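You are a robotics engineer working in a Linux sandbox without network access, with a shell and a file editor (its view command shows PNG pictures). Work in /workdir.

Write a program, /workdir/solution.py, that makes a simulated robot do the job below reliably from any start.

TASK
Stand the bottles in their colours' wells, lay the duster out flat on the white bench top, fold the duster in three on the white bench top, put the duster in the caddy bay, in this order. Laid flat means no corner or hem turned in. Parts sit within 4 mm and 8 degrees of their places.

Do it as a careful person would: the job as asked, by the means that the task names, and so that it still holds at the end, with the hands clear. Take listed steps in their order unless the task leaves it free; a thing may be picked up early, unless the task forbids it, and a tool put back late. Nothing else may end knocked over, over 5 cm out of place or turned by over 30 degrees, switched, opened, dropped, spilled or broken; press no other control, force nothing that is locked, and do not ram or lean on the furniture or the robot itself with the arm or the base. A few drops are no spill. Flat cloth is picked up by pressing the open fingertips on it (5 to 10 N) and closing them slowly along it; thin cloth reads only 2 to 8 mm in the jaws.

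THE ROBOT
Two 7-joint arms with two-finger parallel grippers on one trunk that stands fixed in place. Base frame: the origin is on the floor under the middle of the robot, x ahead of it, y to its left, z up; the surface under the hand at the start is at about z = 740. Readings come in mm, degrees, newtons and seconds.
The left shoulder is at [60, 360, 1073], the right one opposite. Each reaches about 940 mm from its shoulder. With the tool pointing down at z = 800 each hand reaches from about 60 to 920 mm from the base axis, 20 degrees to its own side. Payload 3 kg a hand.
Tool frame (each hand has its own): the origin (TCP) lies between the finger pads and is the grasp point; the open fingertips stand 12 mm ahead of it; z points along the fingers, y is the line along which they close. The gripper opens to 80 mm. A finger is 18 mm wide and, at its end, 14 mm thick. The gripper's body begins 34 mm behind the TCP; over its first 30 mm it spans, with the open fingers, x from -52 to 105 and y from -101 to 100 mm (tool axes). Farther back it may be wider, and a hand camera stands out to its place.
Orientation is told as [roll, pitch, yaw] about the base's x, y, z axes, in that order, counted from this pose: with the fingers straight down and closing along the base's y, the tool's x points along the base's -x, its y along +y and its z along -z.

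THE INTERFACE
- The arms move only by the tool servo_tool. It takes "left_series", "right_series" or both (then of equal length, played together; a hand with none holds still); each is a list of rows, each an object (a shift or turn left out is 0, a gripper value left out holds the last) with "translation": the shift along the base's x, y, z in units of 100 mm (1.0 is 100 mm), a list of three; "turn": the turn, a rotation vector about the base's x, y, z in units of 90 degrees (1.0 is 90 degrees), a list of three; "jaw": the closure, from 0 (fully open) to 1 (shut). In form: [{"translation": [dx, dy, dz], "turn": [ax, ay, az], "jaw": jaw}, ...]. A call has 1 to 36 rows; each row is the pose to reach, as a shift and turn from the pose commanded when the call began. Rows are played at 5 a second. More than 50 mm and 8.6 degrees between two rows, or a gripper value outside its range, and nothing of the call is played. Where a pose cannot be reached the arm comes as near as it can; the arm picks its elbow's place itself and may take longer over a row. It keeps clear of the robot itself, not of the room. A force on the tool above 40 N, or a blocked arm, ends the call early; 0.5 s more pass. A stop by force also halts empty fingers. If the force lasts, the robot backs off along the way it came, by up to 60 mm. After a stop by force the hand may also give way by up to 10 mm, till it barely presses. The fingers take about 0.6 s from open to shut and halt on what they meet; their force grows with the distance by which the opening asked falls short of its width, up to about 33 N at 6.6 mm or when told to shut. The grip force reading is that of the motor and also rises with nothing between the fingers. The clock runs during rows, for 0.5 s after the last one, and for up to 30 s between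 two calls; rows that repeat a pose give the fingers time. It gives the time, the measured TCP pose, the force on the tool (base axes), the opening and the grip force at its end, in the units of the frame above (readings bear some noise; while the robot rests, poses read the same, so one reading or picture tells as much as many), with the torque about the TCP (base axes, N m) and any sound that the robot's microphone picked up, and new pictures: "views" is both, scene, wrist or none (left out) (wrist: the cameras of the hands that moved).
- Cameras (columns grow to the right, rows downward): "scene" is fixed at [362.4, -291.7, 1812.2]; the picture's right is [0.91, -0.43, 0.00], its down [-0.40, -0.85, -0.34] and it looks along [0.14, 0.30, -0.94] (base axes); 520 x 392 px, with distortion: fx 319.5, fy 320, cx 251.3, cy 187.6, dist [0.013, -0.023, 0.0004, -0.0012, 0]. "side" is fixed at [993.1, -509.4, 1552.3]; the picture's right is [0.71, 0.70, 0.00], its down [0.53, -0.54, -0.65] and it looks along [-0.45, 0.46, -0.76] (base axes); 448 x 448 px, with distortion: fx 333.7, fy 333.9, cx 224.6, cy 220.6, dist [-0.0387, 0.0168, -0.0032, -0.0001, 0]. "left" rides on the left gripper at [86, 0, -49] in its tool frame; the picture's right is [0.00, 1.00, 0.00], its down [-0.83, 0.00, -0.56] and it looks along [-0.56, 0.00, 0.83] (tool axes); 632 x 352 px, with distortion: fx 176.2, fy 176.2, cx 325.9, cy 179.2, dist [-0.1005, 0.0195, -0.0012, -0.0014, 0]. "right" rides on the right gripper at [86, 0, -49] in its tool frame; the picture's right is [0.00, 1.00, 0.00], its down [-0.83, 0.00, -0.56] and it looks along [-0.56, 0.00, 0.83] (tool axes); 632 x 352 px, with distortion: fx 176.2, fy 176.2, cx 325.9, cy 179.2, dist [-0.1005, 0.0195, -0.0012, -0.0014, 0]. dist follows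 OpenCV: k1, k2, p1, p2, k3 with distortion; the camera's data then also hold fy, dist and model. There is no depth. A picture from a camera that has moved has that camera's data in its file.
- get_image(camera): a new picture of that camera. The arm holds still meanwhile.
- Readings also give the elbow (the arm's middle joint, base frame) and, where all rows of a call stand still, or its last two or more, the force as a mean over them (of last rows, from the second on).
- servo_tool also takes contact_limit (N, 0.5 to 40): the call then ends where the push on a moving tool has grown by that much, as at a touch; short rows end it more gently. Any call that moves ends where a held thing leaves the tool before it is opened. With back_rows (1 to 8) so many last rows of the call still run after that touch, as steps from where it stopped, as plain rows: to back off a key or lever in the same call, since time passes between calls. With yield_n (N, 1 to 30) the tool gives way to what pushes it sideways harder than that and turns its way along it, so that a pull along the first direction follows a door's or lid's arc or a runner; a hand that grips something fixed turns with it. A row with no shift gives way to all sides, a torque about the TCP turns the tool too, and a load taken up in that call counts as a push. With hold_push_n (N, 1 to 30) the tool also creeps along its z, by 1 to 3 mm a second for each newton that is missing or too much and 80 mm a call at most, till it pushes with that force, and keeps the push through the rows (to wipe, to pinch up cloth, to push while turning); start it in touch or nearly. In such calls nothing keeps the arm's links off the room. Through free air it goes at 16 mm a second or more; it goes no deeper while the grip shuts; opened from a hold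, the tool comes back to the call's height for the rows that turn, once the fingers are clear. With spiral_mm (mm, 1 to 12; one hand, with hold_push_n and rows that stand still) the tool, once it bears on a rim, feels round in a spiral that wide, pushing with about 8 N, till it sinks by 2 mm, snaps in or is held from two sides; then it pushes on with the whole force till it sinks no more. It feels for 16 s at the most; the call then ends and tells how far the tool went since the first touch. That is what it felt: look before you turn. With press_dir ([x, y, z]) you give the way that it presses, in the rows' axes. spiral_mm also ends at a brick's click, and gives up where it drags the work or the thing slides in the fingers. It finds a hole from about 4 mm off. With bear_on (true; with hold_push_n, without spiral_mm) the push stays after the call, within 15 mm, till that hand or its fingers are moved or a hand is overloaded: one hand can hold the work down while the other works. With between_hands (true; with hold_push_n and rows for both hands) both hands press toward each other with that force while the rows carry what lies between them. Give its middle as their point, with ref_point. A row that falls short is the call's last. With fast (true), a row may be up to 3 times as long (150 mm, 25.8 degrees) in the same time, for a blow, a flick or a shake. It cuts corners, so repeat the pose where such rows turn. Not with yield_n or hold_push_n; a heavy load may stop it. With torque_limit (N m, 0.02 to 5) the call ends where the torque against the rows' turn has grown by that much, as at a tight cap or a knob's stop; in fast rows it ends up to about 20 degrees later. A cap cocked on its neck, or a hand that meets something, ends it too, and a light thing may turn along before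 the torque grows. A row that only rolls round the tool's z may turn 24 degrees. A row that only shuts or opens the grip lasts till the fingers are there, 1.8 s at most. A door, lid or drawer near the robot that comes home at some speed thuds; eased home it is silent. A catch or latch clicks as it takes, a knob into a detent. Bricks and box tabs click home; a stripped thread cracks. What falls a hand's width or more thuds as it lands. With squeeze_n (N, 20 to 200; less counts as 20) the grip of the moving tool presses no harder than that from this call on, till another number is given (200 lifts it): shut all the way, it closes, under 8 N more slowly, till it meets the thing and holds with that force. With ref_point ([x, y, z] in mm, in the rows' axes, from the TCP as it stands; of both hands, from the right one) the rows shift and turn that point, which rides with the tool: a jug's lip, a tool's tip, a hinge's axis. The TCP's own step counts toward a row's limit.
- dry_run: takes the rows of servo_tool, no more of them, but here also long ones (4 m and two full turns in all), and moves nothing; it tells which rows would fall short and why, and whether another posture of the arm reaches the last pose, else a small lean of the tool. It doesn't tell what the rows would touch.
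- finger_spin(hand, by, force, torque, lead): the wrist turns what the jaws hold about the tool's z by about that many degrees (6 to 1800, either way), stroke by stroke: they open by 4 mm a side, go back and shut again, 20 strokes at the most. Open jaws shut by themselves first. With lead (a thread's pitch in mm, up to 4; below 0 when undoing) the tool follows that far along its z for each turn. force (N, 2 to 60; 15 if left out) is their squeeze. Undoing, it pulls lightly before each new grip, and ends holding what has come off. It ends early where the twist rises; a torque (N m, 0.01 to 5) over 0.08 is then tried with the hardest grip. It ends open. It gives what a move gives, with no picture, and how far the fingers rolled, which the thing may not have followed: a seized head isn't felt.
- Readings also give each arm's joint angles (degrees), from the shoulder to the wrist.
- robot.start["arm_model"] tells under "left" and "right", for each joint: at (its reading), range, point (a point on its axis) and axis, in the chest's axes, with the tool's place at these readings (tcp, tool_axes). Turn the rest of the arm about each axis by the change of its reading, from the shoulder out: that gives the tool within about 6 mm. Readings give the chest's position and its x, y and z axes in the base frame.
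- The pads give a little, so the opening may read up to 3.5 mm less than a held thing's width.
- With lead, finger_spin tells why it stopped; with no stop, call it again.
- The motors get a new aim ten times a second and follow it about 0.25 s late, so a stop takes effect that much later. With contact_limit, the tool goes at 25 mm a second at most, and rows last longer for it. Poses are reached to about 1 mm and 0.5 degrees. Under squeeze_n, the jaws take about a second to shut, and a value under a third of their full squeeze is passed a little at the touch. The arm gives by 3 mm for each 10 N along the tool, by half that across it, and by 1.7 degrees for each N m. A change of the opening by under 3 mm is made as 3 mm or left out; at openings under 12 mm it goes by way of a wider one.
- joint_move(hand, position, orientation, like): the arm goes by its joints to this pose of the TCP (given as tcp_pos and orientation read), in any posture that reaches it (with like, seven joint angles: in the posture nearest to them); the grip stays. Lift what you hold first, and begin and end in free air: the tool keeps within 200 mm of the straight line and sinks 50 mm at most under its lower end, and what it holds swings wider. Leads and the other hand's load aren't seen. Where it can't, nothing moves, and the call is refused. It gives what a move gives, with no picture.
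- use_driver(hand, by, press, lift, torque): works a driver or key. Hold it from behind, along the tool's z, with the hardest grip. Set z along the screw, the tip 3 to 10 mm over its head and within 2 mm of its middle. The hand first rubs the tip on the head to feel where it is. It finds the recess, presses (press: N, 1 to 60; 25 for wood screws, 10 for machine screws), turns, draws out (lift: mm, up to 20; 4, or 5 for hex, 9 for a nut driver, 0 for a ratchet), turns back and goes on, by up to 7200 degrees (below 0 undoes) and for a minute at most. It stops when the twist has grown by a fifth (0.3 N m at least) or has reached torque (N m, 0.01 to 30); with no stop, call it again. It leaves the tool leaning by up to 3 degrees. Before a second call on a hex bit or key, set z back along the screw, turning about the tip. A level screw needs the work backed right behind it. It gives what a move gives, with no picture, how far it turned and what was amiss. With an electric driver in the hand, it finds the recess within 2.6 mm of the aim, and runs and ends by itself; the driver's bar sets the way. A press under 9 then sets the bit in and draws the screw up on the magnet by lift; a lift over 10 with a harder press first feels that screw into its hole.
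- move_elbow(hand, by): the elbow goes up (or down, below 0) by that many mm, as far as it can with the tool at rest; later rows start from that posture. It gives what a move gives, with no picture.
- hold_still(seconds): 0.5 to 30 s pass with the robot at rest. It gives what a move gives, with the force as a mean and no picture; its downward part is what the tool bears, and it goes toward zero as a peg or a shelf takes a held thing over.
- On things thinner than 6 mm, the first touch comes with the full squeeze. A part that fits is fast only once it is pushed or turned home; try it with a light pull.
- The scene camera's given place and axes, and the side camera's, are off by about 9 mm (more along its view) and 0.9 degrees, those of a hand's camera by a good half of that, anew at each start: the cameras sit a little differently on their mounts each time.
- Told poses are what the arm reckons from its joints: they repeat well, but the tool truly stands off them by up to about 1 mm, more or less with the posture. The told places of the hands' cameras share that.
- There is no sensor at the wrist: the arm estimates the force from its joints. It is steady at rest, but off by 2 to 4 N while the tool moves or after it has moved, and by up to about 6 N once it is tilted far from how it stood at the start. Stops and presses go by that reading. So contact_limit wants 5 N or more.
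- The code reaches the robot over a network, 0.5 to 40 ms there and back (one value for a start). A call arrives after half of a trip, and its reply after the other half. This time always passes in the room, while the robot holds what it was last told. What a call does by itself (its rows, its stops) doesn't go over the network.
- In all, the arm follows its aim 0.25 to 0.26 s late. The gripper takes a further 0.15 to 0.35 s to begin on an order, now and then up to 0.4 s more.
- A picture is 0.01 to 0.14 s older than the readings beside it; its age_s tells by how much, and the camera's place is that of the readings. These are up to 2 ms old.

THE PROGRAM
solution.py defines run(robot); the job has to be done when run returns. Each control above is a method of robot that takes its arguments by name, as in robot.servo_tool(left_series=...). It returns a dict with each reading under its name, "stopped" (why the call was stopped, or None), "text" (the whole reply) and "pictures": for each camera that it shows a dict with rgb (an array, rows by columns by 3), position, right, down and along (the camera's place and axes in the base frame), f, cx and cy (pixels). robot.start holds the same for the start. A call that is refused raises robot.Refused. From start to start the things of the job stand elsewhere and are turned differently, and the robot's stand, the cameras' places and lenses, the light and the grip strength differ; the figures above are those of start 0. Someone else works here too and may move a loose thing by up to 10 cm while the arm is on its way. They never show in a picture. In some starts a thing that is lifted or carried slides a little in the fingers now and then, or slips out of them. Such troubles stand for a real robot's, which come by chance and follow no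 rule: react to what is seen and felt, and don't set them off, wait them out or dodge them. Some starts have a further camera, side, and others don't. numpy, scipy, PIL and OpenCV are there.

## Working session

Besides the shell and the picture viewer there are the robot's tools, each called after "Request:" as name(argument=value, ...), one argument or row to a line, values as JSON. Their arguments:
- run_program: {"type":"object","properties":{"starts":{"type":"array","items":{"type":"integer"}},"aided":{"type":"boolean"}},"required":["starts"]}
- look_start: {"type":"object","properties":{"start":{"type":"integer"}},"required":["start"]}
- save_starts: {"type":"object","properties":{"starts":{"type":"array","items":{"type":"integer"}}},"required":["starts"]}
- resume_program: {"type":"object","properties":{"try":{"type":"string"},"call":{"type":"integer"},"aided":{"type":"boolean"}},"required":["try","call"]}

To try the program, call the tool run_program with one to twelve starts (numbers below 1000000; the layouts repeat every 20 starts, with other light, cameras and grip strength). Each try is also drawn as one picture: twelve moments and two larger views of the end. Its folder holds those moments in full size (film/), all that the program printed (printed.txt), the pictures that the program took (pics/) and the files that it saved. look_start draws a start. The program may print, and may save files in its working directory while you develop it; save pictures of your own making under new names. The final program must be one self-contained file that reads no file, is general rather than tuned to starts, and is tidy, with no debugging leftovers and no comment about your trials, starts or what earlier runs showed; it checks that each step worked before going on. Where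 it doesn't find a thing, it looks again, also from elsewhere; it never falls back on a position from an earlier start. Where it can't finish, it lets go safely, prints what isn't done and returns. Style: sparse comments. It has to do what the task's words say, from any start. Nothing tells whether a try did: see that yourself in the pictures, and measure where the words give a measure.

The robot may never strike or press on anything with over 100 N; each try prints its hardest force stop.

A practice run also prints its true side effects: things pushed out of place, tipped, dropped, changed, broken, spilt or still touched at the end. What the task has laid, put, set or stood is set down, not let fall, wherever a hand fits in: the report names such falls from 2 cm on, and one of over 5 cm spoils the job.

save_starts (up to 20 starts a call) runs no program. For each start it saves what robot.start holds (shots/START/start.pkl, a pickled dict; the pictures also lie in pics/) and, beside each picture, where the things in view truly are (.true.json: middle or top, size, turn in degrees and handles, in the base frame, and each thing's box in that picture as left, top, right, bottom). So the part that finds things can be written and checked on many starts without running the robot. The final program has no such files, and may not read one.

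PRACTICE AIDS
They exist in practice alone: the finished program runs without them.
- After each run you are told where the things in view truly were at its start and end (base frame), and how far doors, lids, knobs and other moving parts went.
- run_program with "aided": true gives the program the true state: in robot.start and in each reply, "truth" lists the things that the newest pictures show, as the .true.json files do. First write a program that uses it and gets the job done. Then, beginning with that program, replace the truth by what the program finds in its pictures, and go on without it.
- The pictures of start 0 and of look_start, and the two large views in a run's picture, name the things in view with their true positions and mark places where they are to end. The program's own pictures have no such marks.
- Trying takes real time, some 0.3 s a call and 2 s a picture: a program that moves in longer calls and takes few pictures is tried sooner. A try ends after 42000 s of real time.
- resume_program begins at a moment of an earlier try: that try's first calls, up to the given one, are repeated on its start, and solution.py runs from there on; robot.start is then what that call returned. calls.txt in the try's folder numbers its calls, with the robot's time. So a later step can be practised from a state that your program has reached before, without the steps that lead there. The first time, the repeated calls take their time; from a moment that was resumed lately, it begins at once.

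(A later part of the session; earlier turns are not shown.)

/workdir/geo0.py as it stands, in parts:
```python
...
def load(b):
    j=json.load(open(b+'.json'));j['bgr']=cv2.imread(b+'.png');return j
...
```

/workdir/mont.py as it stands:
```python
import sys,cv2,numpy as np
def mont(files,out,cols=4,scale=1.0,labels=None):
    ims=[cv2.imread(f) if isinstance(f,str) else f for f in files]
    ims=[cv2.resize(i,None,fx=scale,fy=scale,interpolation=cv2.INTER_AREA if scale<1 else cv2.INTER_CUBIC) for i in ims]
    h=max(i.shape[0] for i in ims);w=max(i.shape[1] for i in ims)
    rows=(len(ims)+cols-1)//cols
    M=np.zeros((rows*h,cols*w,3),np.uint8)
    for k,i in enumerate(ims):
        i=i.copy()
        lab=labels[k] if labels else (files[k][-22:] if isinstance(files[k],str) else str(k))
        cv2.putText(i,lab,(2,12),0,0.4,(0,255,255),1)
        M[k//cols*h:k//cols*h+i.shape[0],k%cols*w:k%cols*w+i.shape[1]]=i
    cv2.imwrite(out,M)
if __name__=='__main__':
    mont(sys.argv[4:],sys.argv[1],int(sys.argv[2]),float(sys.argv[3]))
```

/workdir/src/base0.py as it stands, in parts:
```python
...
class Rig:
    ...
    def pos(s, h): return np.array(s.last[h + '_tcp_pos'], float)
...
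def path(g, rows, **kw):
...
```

View /workdir/v/a.png

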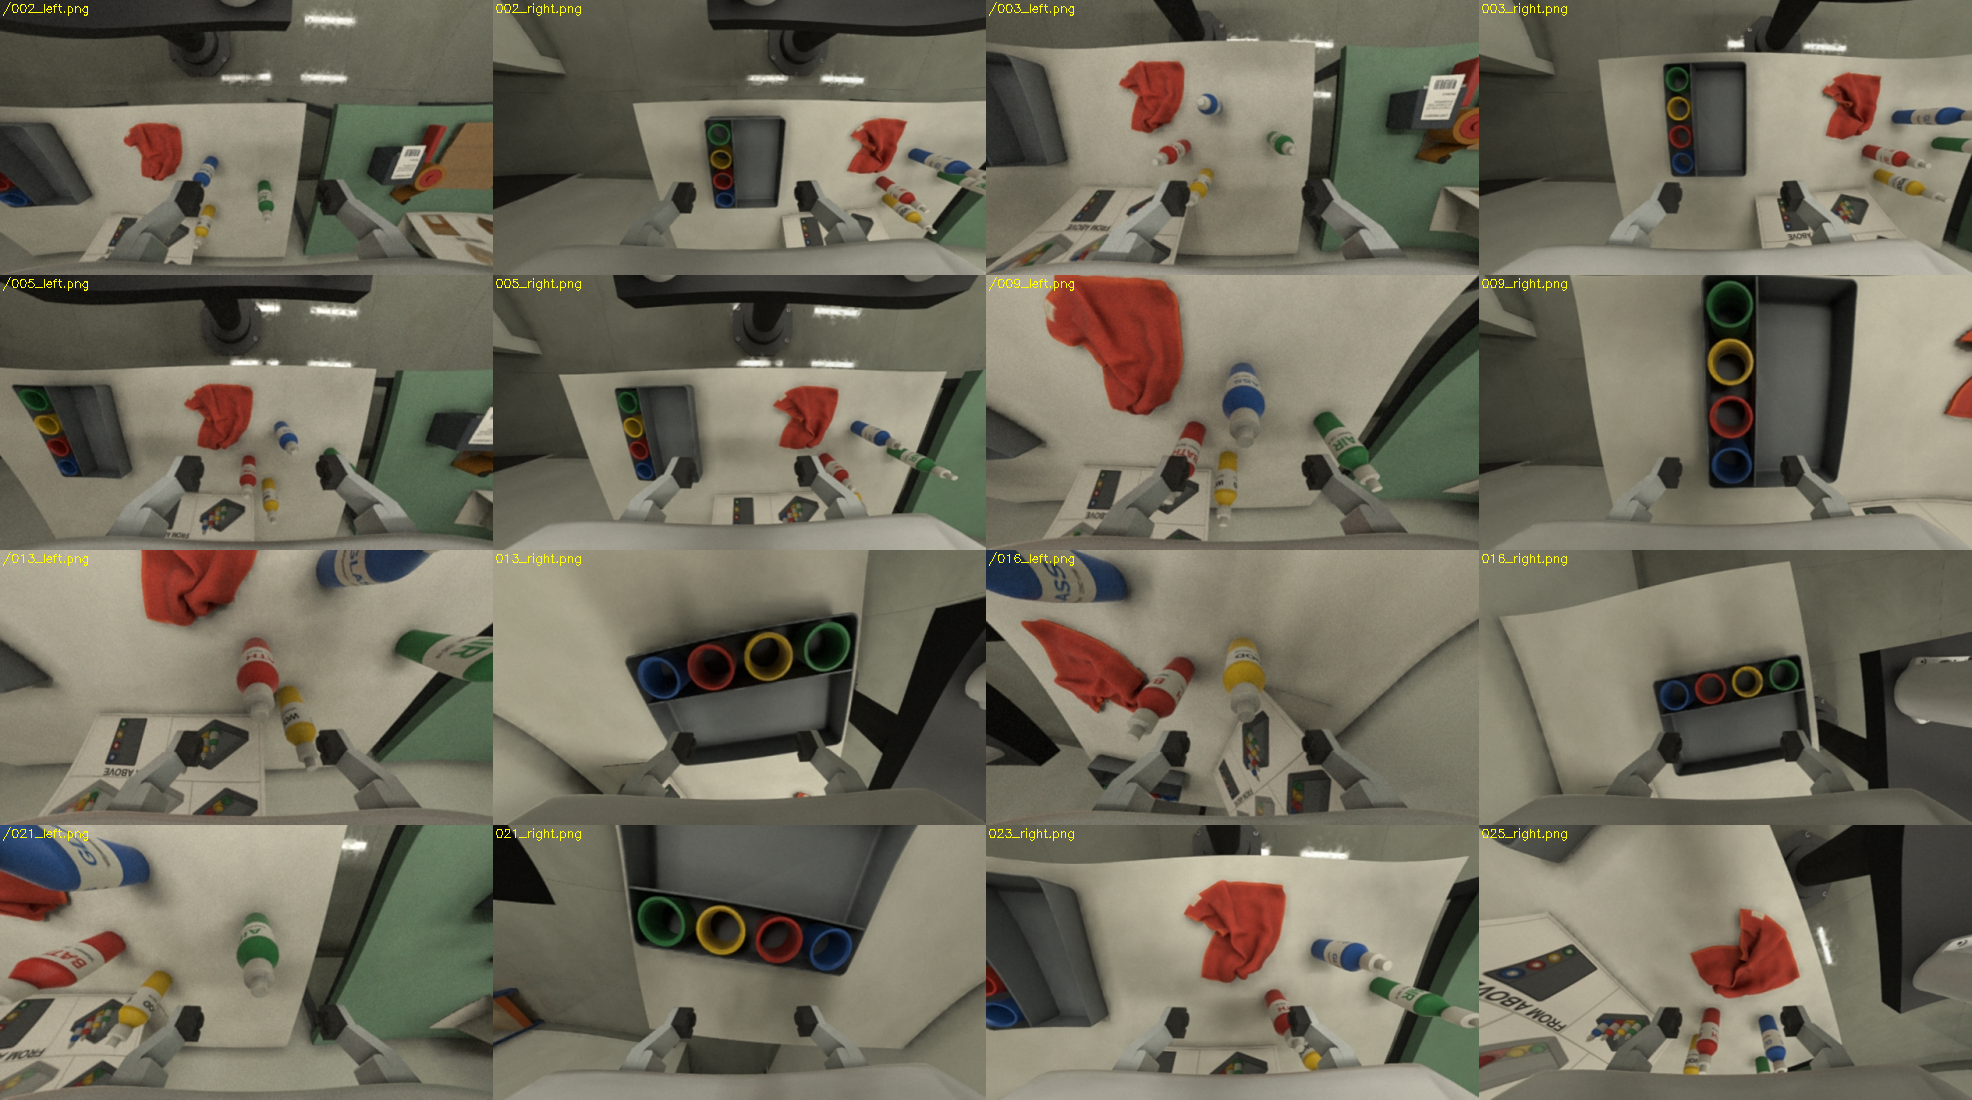

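```bash
cd /workdir && cat runs/019_start24/pics/009_right.json; echo; python - <<'EOF'
import pickle,numpy as np,glob,cv2
s=pickle.load(open('shots/3/start.pkl','rb'))
print({k:(v if k!='rgb' else v.shape) for k,v in s['pictures']['left'].items()})
print(s['arm_model']['left'])
from mont import mont
ims=[]
for st in range(20,30):
    for h in ('left','right'):
        fs=sorted(glob.glob(f'runs/019_start{st}/pics/*_{h}.png'))[:4]
        a=np.array([cv2.imread(f) for f in fs]).max(0)
        ims.append(a[205:300,210:470])
mont(ims,'v/a.png',4,1.9,[str(i) for i in range(20)])
EOF
```

```text
{"position": [578.2, -473.5, 981.8], "right": [-0.0001, 1.0, 0.0007], "down": [0.9867, -0.0001, 0.162], "along": [0.162, 0.0007, -0.9868], "f": 176.2, "cx": 325.9, "cy": 179.2, "fy": 176.2, "dist": [-0.1005, 0.0195, -0.0012, -0.0014, 0], "model": "radial", "age_s": 0.099}
{'position': array([ 468.3,  337.3, 1119.1]), 'right': array([-1.4e-03,  1.0e+00, -7.0e-04]), 'down': array([0.8272, 0.0014, 0.562 ]), 'along': array([ 5.620e-01,  2.000e-04, -8.272e-01]), 'f': 176.2, 'cx': 325.9, 'cy': 179.2, 'fy': 176.2, 'dist': array([-0.1005,  0.0195, -0.0012, -0.0014,  0.    ]), 'model': 'radial', 'age_s': 0.091, 'rgb': (352, 632, 3)}
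{'at': [3.52, -8.85, -0.86, 129.0, -0.14, 59.88, 2.72], 'range': [[-164.0, 164.0], [-99.0, 99.0], [-164.0, 164.0], [6.0, 174.0], [-164.0, 164.0], [-33.0, 179.0], [-209.0, 119.0]], 'point': [[60.0, 360.0, 0.0], [60.0, 360.0, 0.0], [11.5, 363.0, 312.2], [92.9, 359.2, 324.9], [466.0, 341.5, 203.4], [466.0, 341.5, 203.4], [553.8, 337.3, 96.4]], 'axis': [[0.0, 0.0, -1.0], [0.0614, 0.9981, 0.0], [0.1536, -0.0095, -0.9881], [0.0466, 0.9989, -0.0023], [-0.8638, 0.0415, 0.5022], [0.0479, 0.9989, -0.0001], [0.0004, 0.0001, 1.0]], 'slides': [False, False, False, False, False, False, False], 'tcp': [553.8, 337.3, -3.6], 'tool_axes': [[-1.0, 0.0004, 0.0004], [0.0004, 1.0, -0.0001], [-0.0004, -0.0001, -1.0]]}
```

View /workdir/v/a.png

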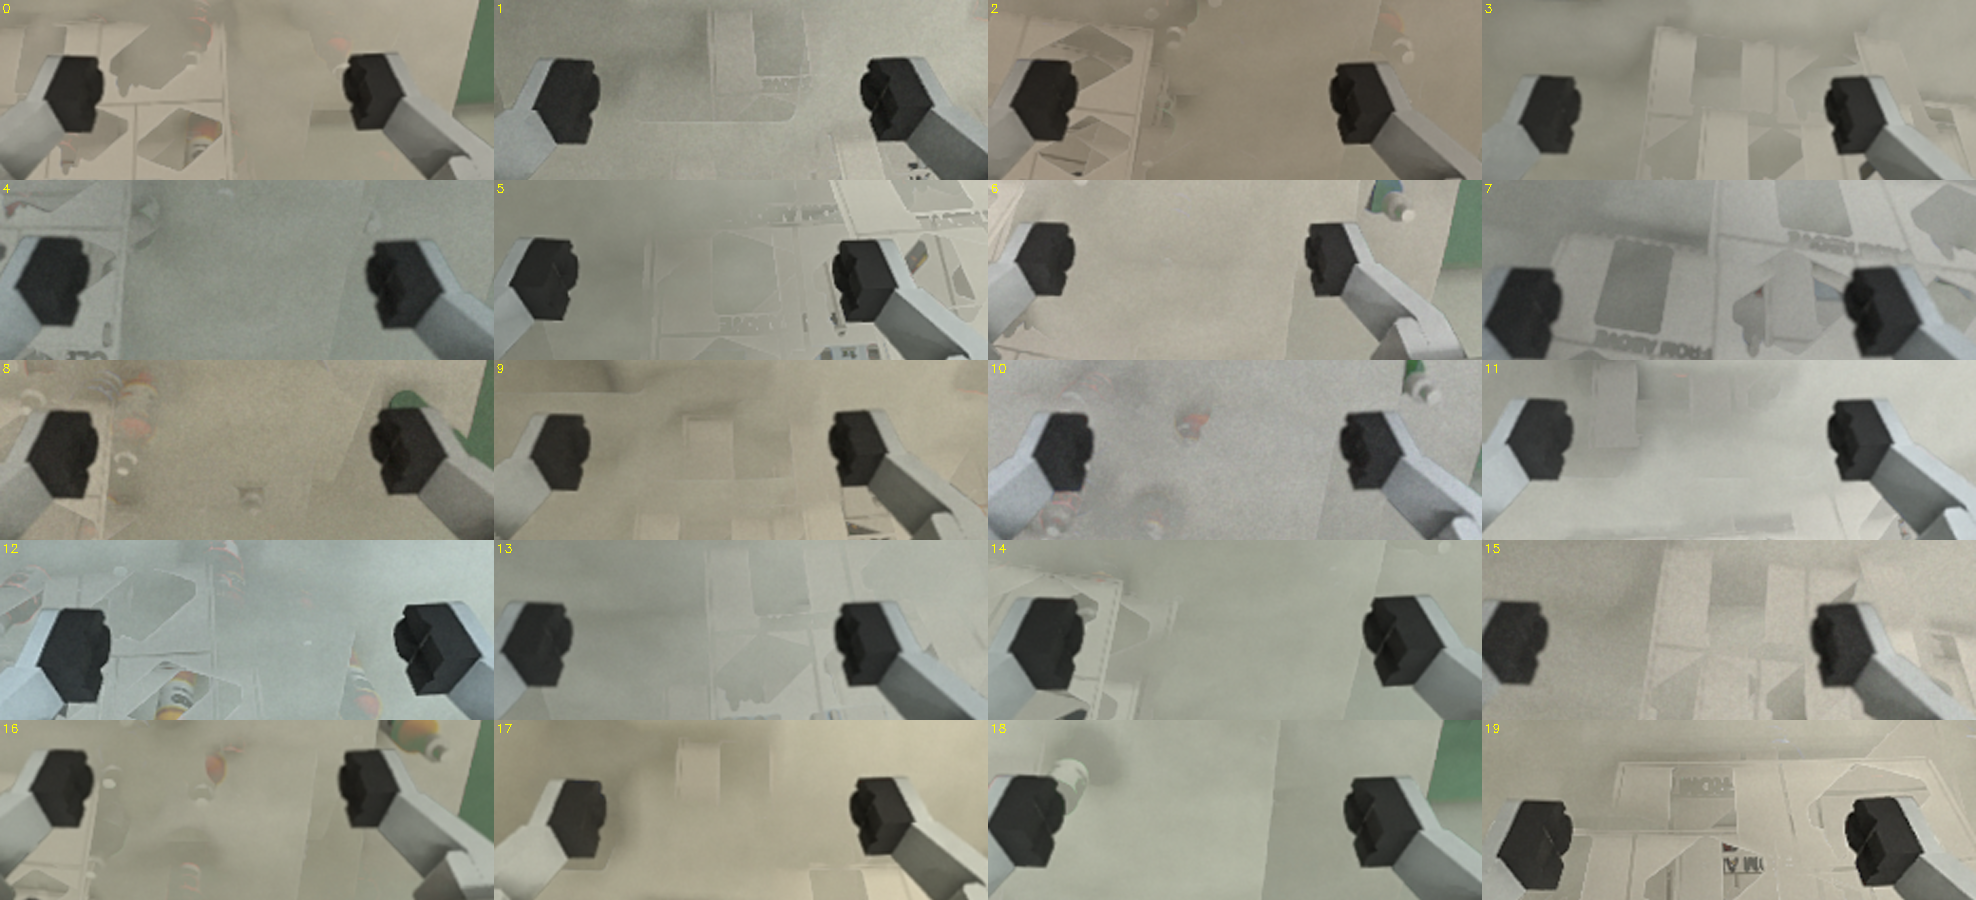

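```bash
cd /workdir && python - <<'EOF'
import cv2,numpy as np,glob,json
from mont import mont
def g(st,h,k): return sorted(glob.glob(f'runs/019_start{st}/pics/*_{h}.png'))[k]
ims=[]
for st in (29,26):
    ims.append(cv2.resize(np.clip(cv2.imread(g(st,'right',7))[70:200,170:480]*1.6,0,255).astype(np.uint8),None,fx=3,fy=3,interpolation=cv2.INTER_CUBIC))
for st in (29,26):
    ims.append(np.hstack([cv2.resize(np.clip(cv2.imread(g(st,'left',k))[95:235,288:366]*1.4,0,255).astype(np.uint8),None,fx=3,fy=3,interpolation=cv2.INTER_CUBIC) for k in (4,5,6,7)]))
mont(ims,'v/a.png',2,1.0,['']*4)
print({json.load(open(f))['f'] for f in glob.glob('runs/019*/pics/000_[lr]*t.json')})
EOF
```

```text
{176.2}
```

View /workdir/v/a.png

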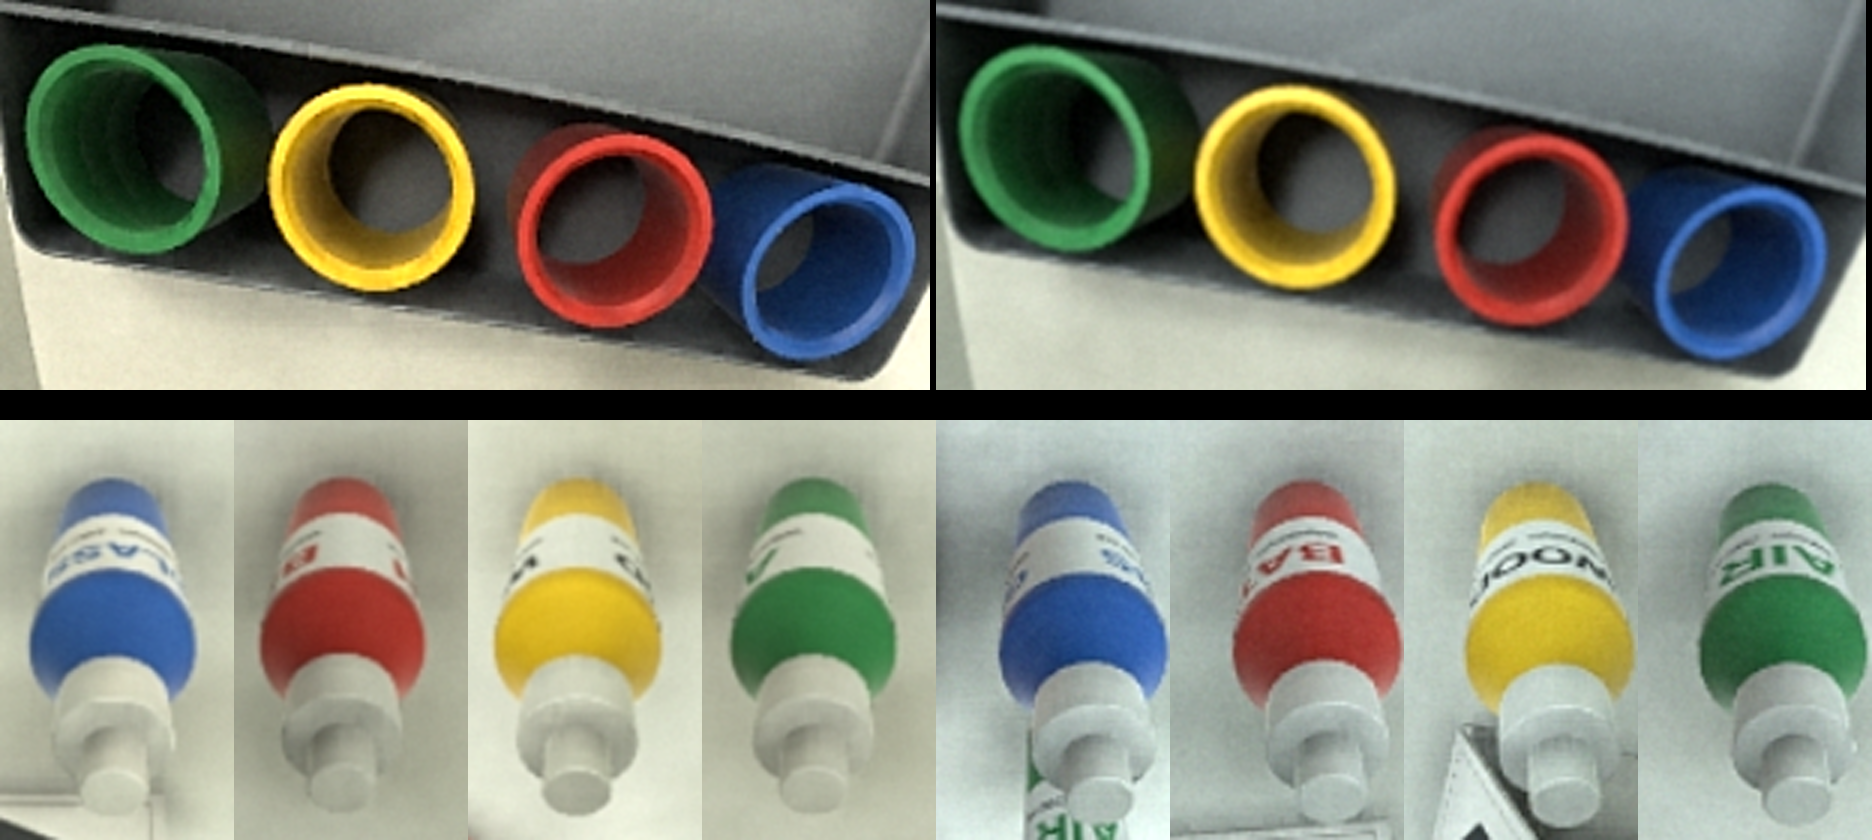

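```bash
cd /workdir && mkdir -p dev && cat > dev/v0.py <<'EOF'
import json,cv2,glob,pickle,sys,numpy as np
sys.path.insert(0,'/workdir')
from scipy.optimize import least_squares, minimize
from scipy.spatial.transform import Rotation as Rot
from scipy import ndimage as ndi
from mont import mont
np.set_printoptions(precision=2,suppress=True,linewidth=170)
HUES=dict(red=0,yellow=48,green=138,blue=220)
def loadpic(f):
    j=json.load(open(f[:-4]+'.json')); j['rgb']=cv2.imread(f)[...,::-1].copy(); return j
def pics(run,h): return [loadpic(f) for f in sorted(glob.glob(f'/workdir/runs/{run}/pics/*_{h}.png'))]
class View:
    def __init__(s,pic,fix=np.zeros(6)):
        s.pic=pic; s.fs=1; s.mount(fix)
        rgb=pic['rgb'].astype(np.float32); a=cv2.blur(rgb,(5,5))[:230:4,::4].reshape(-1,3)
        a=a[np.ptp(a,axis=1)<0.3*a.max(1)]; v=a.sum(1); a=a[(v>=np.percentile(v,70))&(v<=np.percentile(v,95))]
        s.white=np.median(a,0); s.img=rgb/s.white
        s.hsv=cv2.cvtColor(cv2.GaussianBlur(s.img,(0,0),0.6),cv2.COLOR_RGB2HSV)
    def mount(s,fix):
        A=np.array([s.pic[k] for k in('right','down','along')],float)
        s.pos=np.array(s.pic['position'])+fix[:3]@A; s.axes=Rot.from_rotvec(fix[3:6],degrees=True).as_matrix().T@A
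    def project(s,P):
        c=(np.asarray(P,float)-s.pos)@s.axes.T; z=np.maximum(c[...,2],1); x=c[...,0]/z;y=c[...,1]/z;r=x*x+y*y
        k1,k2,p1,p2,k3=s.pic['dist'];k=1+r*(k1+r*(k2+r*k3))
        return np.stack([s.fs*s.pic['f']*(x*k+2*p1*x*y+p2*(r+2*x*x))+s.pic['cx'],s.fs*s.pic['fy']*(y*k+p1*(r+2*y*y)+2*p2*x*y)+s.pic['cy']],-1)
    def sample(s,img,P,fill=np.nan):
        uv=s.project(P).astype(np.float32); return cv2.remap(img,uv[...,0],uv[...,1],cv2.INTER_LINEAR,borderMode=cv2.BORDER_CONSTANT,borderValue=fill)
    def strength(s,c):
        h,sat,v=cv2.split(s.hsv); d=np.abs((h-HUES[c]+180)%360-180); return sat*v*np.clip((30-d)/10,0,1)
def pads(ps):
    a=np.array([p['rgb'].max(2)/np.percentile(p['rgb'].max(2),80) for p in ps],np.float32).max(0)
    out=[]
    for x0,x1 in((170,326),(326,480)):
        r=cv2.GaussianBlur(a[200:320,x0:x1],(0,0),0.8); lo=np.percentile(r,4); hi=np.median(r)
        m=cv2.morphologyEx((r<lo+0.35*(hi-lo)).astype(np.uint8),cv2.MORPH_OPEN,np.ones((5,5)))
        n,l,st,c=cv2.connectedComponentsWithStats(m); k=1+st[1:,4].argmax(); out.append([c[k][0]+x0,c[k][1]+200,st[k,4]])
    return np.array(out)
EOF
cat > dev/cal.py <<'EOF'
from v0 import *
OFF=dict(green=-114,yellow=-38,red=38,blue=114)
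A=np.linspace(0,2*np.pi,40,endpoint=False); U=np.c_[np.cos(A),np.sin(A),0*A]
res={}
def mkP(c,col,sh): return np.array([c[0]+OFF[col]*sh[3]/76,c[1]+sh[2],sh[1]])
def edges(v,col,C,r0,span):
    rr=np.arange(-span,span+.01,.25)+r0; P=C+U[:,None]*rr[None,:,None]
    f=v.sample(v.S[col],P); g=-ndi.gaussian_filter1d(f,2,axis=1,order=1); ok=np.isfinite(g).all(1); g=np.nan_to_num(g); k=g.argmax(1)
    uv=v.project(P[np.arange(40),k]); ok&=(k>1)&(k<len(rr)-2)&(g.max(1)>0.004)&(uv[:,1]<300)&((uv[:,1]<220)|(abs(uv[:,0]-326)<55))
    return ok,uv
sh=np.array([30.5,792,-74.5,76]); data={}
for st in range(20,30):
    run=f'019_start{st}'; T=pickle.load(open(f'/workdir/runs/{run}/truth2.pkl','rb')); ps=pics(run,'right'); pd=pads(ps[:4])
    V=[View(p) for p in ps[2:3]+ps[4:8]]
    for v in V: v.S={c:v.strength(c) for c in OFF}
    v=V[0]; Ax=v.axes.copy(); p0=v.pos.copy(); G=p0+np.array([[-44,38.5,87],[44,38.5,87]])@Ax
    def f(t): v.mount(np.r_[t,0,0,0]); return (v.project(G)-pd[:,:2]).ravel()
    data[st]=dict(V=V,c=T['caddy']['centre'],pd=pd,m=np.r_[least_squares(f,np.zeros(3)).x,0,0,0,0])
def resid(d,m,sh):
    out=[]
    for v,col,ok,uv in d['obs']:
        v.mount(m); v.fs=1+m[6]/100*FS; C=mkP(d['c'],col,sh); a=v.project(C+U*sh[0]); t=v.project(C+U*sh[0]+np.cross([0,0,1],U)*.1)-a; n=np.c_[t[:,1],-t[:,0]]/np.linalg.norm(t,axis=1)[:,None]
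        out.append(((a-uv)*n).sum(1)[ok])
    return np.concatenate(out+[m[6:]*0.01])
FS=int(sys.argv[1])
for span in(7,4,3,2.5):
    for st,d in data.items():
        d['obs']=[]
        for v in d['V']:
            v.mount(d['m']); v.fs=1+d['m'][6]/100*FS
            for col in OFF: d['obs'].append((v,col,*edges(v,col,mkP(d['c'],col,sh),sh[0],span)))
        d['m']=least_squares(lambda m:resid(d,m,sh),d['m'],loss='soft_l1',f_scale=.3).x
    if span<7:
      for it in range(2):
        H=np.zeros((4,4));b=np.zeros(4);keep=[]
        for st,d in data.items():
            r=resid(d,d['m'],sh); w=1/np.sqrt(np.sqrt(1+(r/.3)**2))
            Jm=np.array([(resid(d,d['m']+e*1e-3,sh)-r)/1e-3*w for e in np.eye(7)]).T; Js=np.array([(resid(d,d['m'],sh+e*1e-3)-r)/1e-3*w for e in np.eye(4)]).T
            K=np.linalg.lstsq(Jm,Js,rcond=None)[0]; J=Js-Jm@K; H+=J.T@J; b+=J.T@(r*w); keep.append(K)
        ds=-np.linalg.solve(H,b); sh=sh+ds
        for K,d in zip(keep,data.values()): d['m']=d['m']-K@ds
    print(span,sh)
for st,d in data.items():
    r=resid(d,d['m'],sh); print(st,d['m'],np.median(abs(r)).round(2),d['pd'].ravel())
pickle.dump({st:(d['m'],d['pd']) for st,d in data.items()},open('/workdir/dev/cal.pkl','wb'))
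EOF
cd dev && time python cal.py 1 && python cal.py 0
```

```text
7 [ 30.5 792.  -74.5  76. ]
4 [ 31.42 794.7  -73.48  76.83]
3 [ 31.53 794.63 -73.41  76.97]
2.5 [ 31.54 794.57 -73.4   76.98]
20 [-5.3   0.24  1.64 -0.31  0.37 -0.32  0.07] 0.4 [ 248.88  257.17 1114.    421.03  257.49 1276.  ]
21 [ 0.41 -7.05 -5.04 -0.48 -0.07 -0.12  0.44] 0.24 [246.44 264.35 946.   405.62 265.53 994.  ]
22 [ 3.89  0.56 -1.64  0.09 -0.27 -0.09  0.52] 0.26 [ 237.16  256.05 1084.    403.74  257.25 1085.  ]
23 [-0.13 -3.63  9.91  0.04  0.32  0.17 -0.02] 0.33 [ 232.54  274.41 1362.    419.38  274.11 1407.  ]
24 [ 1.36  0.14 -8.48 -0.16  0.55  0.63  0.46] 0.24 [ 245.31  252.4   907.    408.45  260.27 1322.  ]
25 [ 2.06  5.67 -2.52 -0.4  -0.21 -0.11  0.62] 0.3 [ 241.05  245.65 1069.    416.75  256.78 1590.  ]
26 [ 3.71  0.08  1.36 -0.25  0.24 -0.01  0.44] 0.24 [ 233.32  258.89 1163.    405.66  259.46 1155.  ]
27 [ 7.17  0.65  0.62 -0.25  0.32 -0.43  1.48] 0.34 [ 226.35  258.15 1174.    399.74  261.78 1211.  ]
28 [-4.15 -0.31 -5.69  0.35  0.1   0.24  0.14] 0.28 [ 254.28  255.85  920.    429.21  274.95 2029.  ]
29 [-1.88 -3.77  7.38 -0.83  0.29  0.23 -0.05] 0.26 [ 238.72  269.95 1312.    420.08  268.56 1363.  ]
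7 [ 30.5 792.  -74.5  76. ]
4 [ 31.46 794.55 -73.48  76.93]
3 [ 31.57 794.45 -73.41  77.08]
2.5 [ 31.58 794.41 -73.4   77.08]
20 [-5.43  0.25  1.65 -0.3   0.4  -0.3   0.  ] 0.35 [ 248.88  257.17 1114.    421.03  257.49 1276.  ]
21 [ 0.32 -7.29 -4.29 -0.54 -0.05 -0.12  0.  ] 0.24 [246.44 264.35 946.   405.62 265.53 994.  ]
22 [ 3.71  0.2  -0.78 -0.01 -0.22 -0.08  0.  ] 0.26 [ 237.16  256.05 1084.    403.74  257.25 1085.  ]
23 [-0.19 -3.69  9.79  0.02  0.33  0.18  0.  ] 0.34 [ 232.54  274.41 1362.    419.38  274.11 1407.  ]
24 [ 1.17  0.04 -7.65 -0.19  0.61  0.64  0.  ] 0.24 [ 245.31  252.4   907.    408.45  260.27 1322.  ]
25 [ 1.9   5.43 -1.41 -0.45 -0.17 -0.1   0.  ] 0.31 [ 241.05  245.65 1069.    416.75  256.78 1590.  ]
26 [ 3.56 -0.11  2.1  -0.29  0.28  0.    0.  ] 0.24 [ 233.32  258.89 1163.    405.66  259.46 1155.  ]
27 [ 6.95 -0.06  3.3  -0.44  0.39 -0.43  0.  ] 0.4 [ 226.35  258.15 1174.    399.74  261.78 1211.  ]
28 [-4.28 -0.36 -5.51  0.34  0.14  0.25  0.  ] 0.29 [ 254.28  255.85  920.    429.21  274.95 2029.  ]
29 [-1.92 -3.81  7.2  -0.84  0.3   0.23  0.  ] 0.26 [ 238.72  269.95 1312.    420.08  268.56 1363.  ]
real	0m9.314s
user	0m8.654s
sys	0m0.734s
```

```bash
cd /workdir/dev && cat >> v0.py <<'EOF'
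def pads(ps):
    a=np.array([p['rgb'].max(2)/np.percentile(p['rgb'].max(2),80) for p in ps],np.float32).max(0)
    a=cv2.GaussianBlur(a[200:320,170:480],(0,0),0.8); lo=np.percentile(a,3); hi=np.median(a)
    for level in (0.25,0.2,0.15,0.1):
        m=cv2.morphologyEx((a<lo+level*(hi-lo)).astype(np.uint8),cv2.MORPH_OPEN,np.ones((5,5)))
        n,l,st,c=cv2.connectedComponentsWithStats(m); k=1+np.argsort(-st[1:,4])[:2]; k=k[np.argsort(c[k,0])]
        if abs(np.log(st[k[0],4]/st[k[1],4]))<0.1: break
    return np.c_[c[k]+[170,200],st[k,4],[level]*2]
EOF
cat > cal2.py <<'EOF'
from v0 import *
C=pickle.load(open('cal.pkl','rb'))
D=[]
for st,(m,_) in C.items():
    ps=pics(f'019_start{st}','right'); pd=pads(ps[:4]); pd2=pads(ps[3:]); v=View(ps[0]); D.append((v,v.pos.copy(),v.axes.copy(),m,pd)); print(st,pd.ravel(),(pd2-pd)[:,:2].ravel(), pads(pics(f'019_start{st}','left')[:4]).ravel())
def f(q):
    o=[]
    for v,p0,Ax,m,pd in D:
        v.mount(m); o.append((v.project(p0+q.reshape(2,3)@Ax)-pd[:,:2]).ravel())
    return np.concatenate(o)
r=least_squares(f,np.array([-44,38.5,87,44,38.5,87.]));print(r.x);print(r.fun.reshape(-1,4))
Tm=np.array([[0,1,0],[-0.8270,0,-0.5622],[-0.5622,0,0.8270]]); print(r.x.reshape(2,3)@Tm+[85.6,0,-49.5])
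for v,p0,Ax,m,pd in D:
    def g(t): v.mount(t); return np.r_[(v.project(p0+r.x.reshape(2,3)@Ax)-pd[:,:2]).ravel()/.3,t/[4,4,6,.35,.35,.35]]
    print(least_squares(g,np.zeros(6)).x-m[:6])
EOF
python cal2.py
```

```text
20 [ 248.85  257.12 1094.      0.25  420.32  256.69 1165.      0.25] [ 0.04  0.1  -0.23 -0.51] [249.6  253.41 879.     0.25 405.03 252.46 901.     0.25]
21 [246.3  264.3  914.     0.25 405.27 264.97 920.     0.25] [ 0.13  0.07 -0.08 -0.39] [ 240.18  256.5  1018.      0.25  405.37  258.52 1013.      0.25]
22 [ 237.13  256.11 1069.      0.25  403.56  257.06 1036.      0.25] [-0.02  0.04  0.02 -0.18] [ 238.45  257.26 1225.      0.25  420.92  259.08 1268.      0.25]
23 [ 232.55  274.36 1331.      0.25  418.98  273.79 1294.      0.25] [ 0.02  0.18  0.08 -0.4 ] [240.59 245.42 828.     0.25 389.25 245.92 773.     0.25]
24 [245.39 252.38 885.     0.25 400.5  251.07 849.     0.25] [-0.07  0.12 -0.19 -0.34] [ 243.72  253.47 1199.      0.25  422.99  251.81 1264.      0.25]
25 [ 241.05  245.44 1023.      0.25  407.7   246.5  1041.      0.25] [ 0.03  0.4  -0.16 -0.44] [250.15 252.44 908.     0.25 410.16 251.65 916.     0.25]
26 [ 233.26  258.82 1113.      0.25  405.17  259.08 1064.      0.25] [ 0.06  0.08 -0.17 -0.42] [ 250.06  264.84 1348.      0.25  438.12  261.39 1485.      0.25]
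27 [ 226.23  257.91 1140.      0.25  398.52  259.69 1035.      0.25] [ 0.21  0.01 -0.24 -0.44] [ 241.73  258.31 1309.      0.25  426.69  257.21 1367.      0.25]
28 [254.24 255.84 896.     0.25 413.03 254.75 960.     0.25] [-0.02  0.13 -0.23 -0.25] [243.   239.8  934.     0.25 402.74 240.24 914.     0.25]
29 [ 238.81  269.85 1290.      0.25  419.78  268.37 1298.      0.25] [ 0.06 -0.07 -0.   -0.24] [ 230.76  257.08 1345.      0.25  415.76  257.82 1328.      0.25]
[-44.82  42.3   90.77  44.8   41.58  88.72]
[[ 0.45  0.67 -0.3   0.87]
 [-0.16  0.46  0.37  0.52]
 [ 0.09  0.16  0.4   0.32]
 [ 0.51 -0.17  0.25 -0.22]
 [-0.09  0.13  0.64 -0.65]
 [-0.47 -0.24 -0.97 -0.7 ]
 [ 0.07 -0.27 -0.31 -0.07]
 [-1.13  0.09 -0.07  0.54]
 [-0.32  0.18  0.36 -0.09]
 [ 0.91 -0.92 -0.31 -0.52]]
[[ -0.41 -44.82   1.78]
 [  1.33  44.8    0.5 ]]
[ 1.2   1.    0.09  0.29 -0.48  0.29]
[ 0.07  1.13 -0.84  0.6   0.01  0.02]
[-0.34  0.04 -0.22  0.    0.23 -0.03]
[ 0.58  0.05  0.08  0.05 -0.19  0.06]
[ 0.81 -0.03 -0.55  0.18 -0.39 -0.22]
[-0.68  0.43  0.05  0.37  0.08 -0.17]
[ 0.3   0.47  0.01  0.3  -0.16  0.11]
[ 0.54  0.62 -0.82  0.44 -0.32  0.29]
[ 0.2  -0.71 -0.18 -0.34 -0.13 -0.07]
[ 0.52  1.24 -0.08  0.9  -0.13  0.14]
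```

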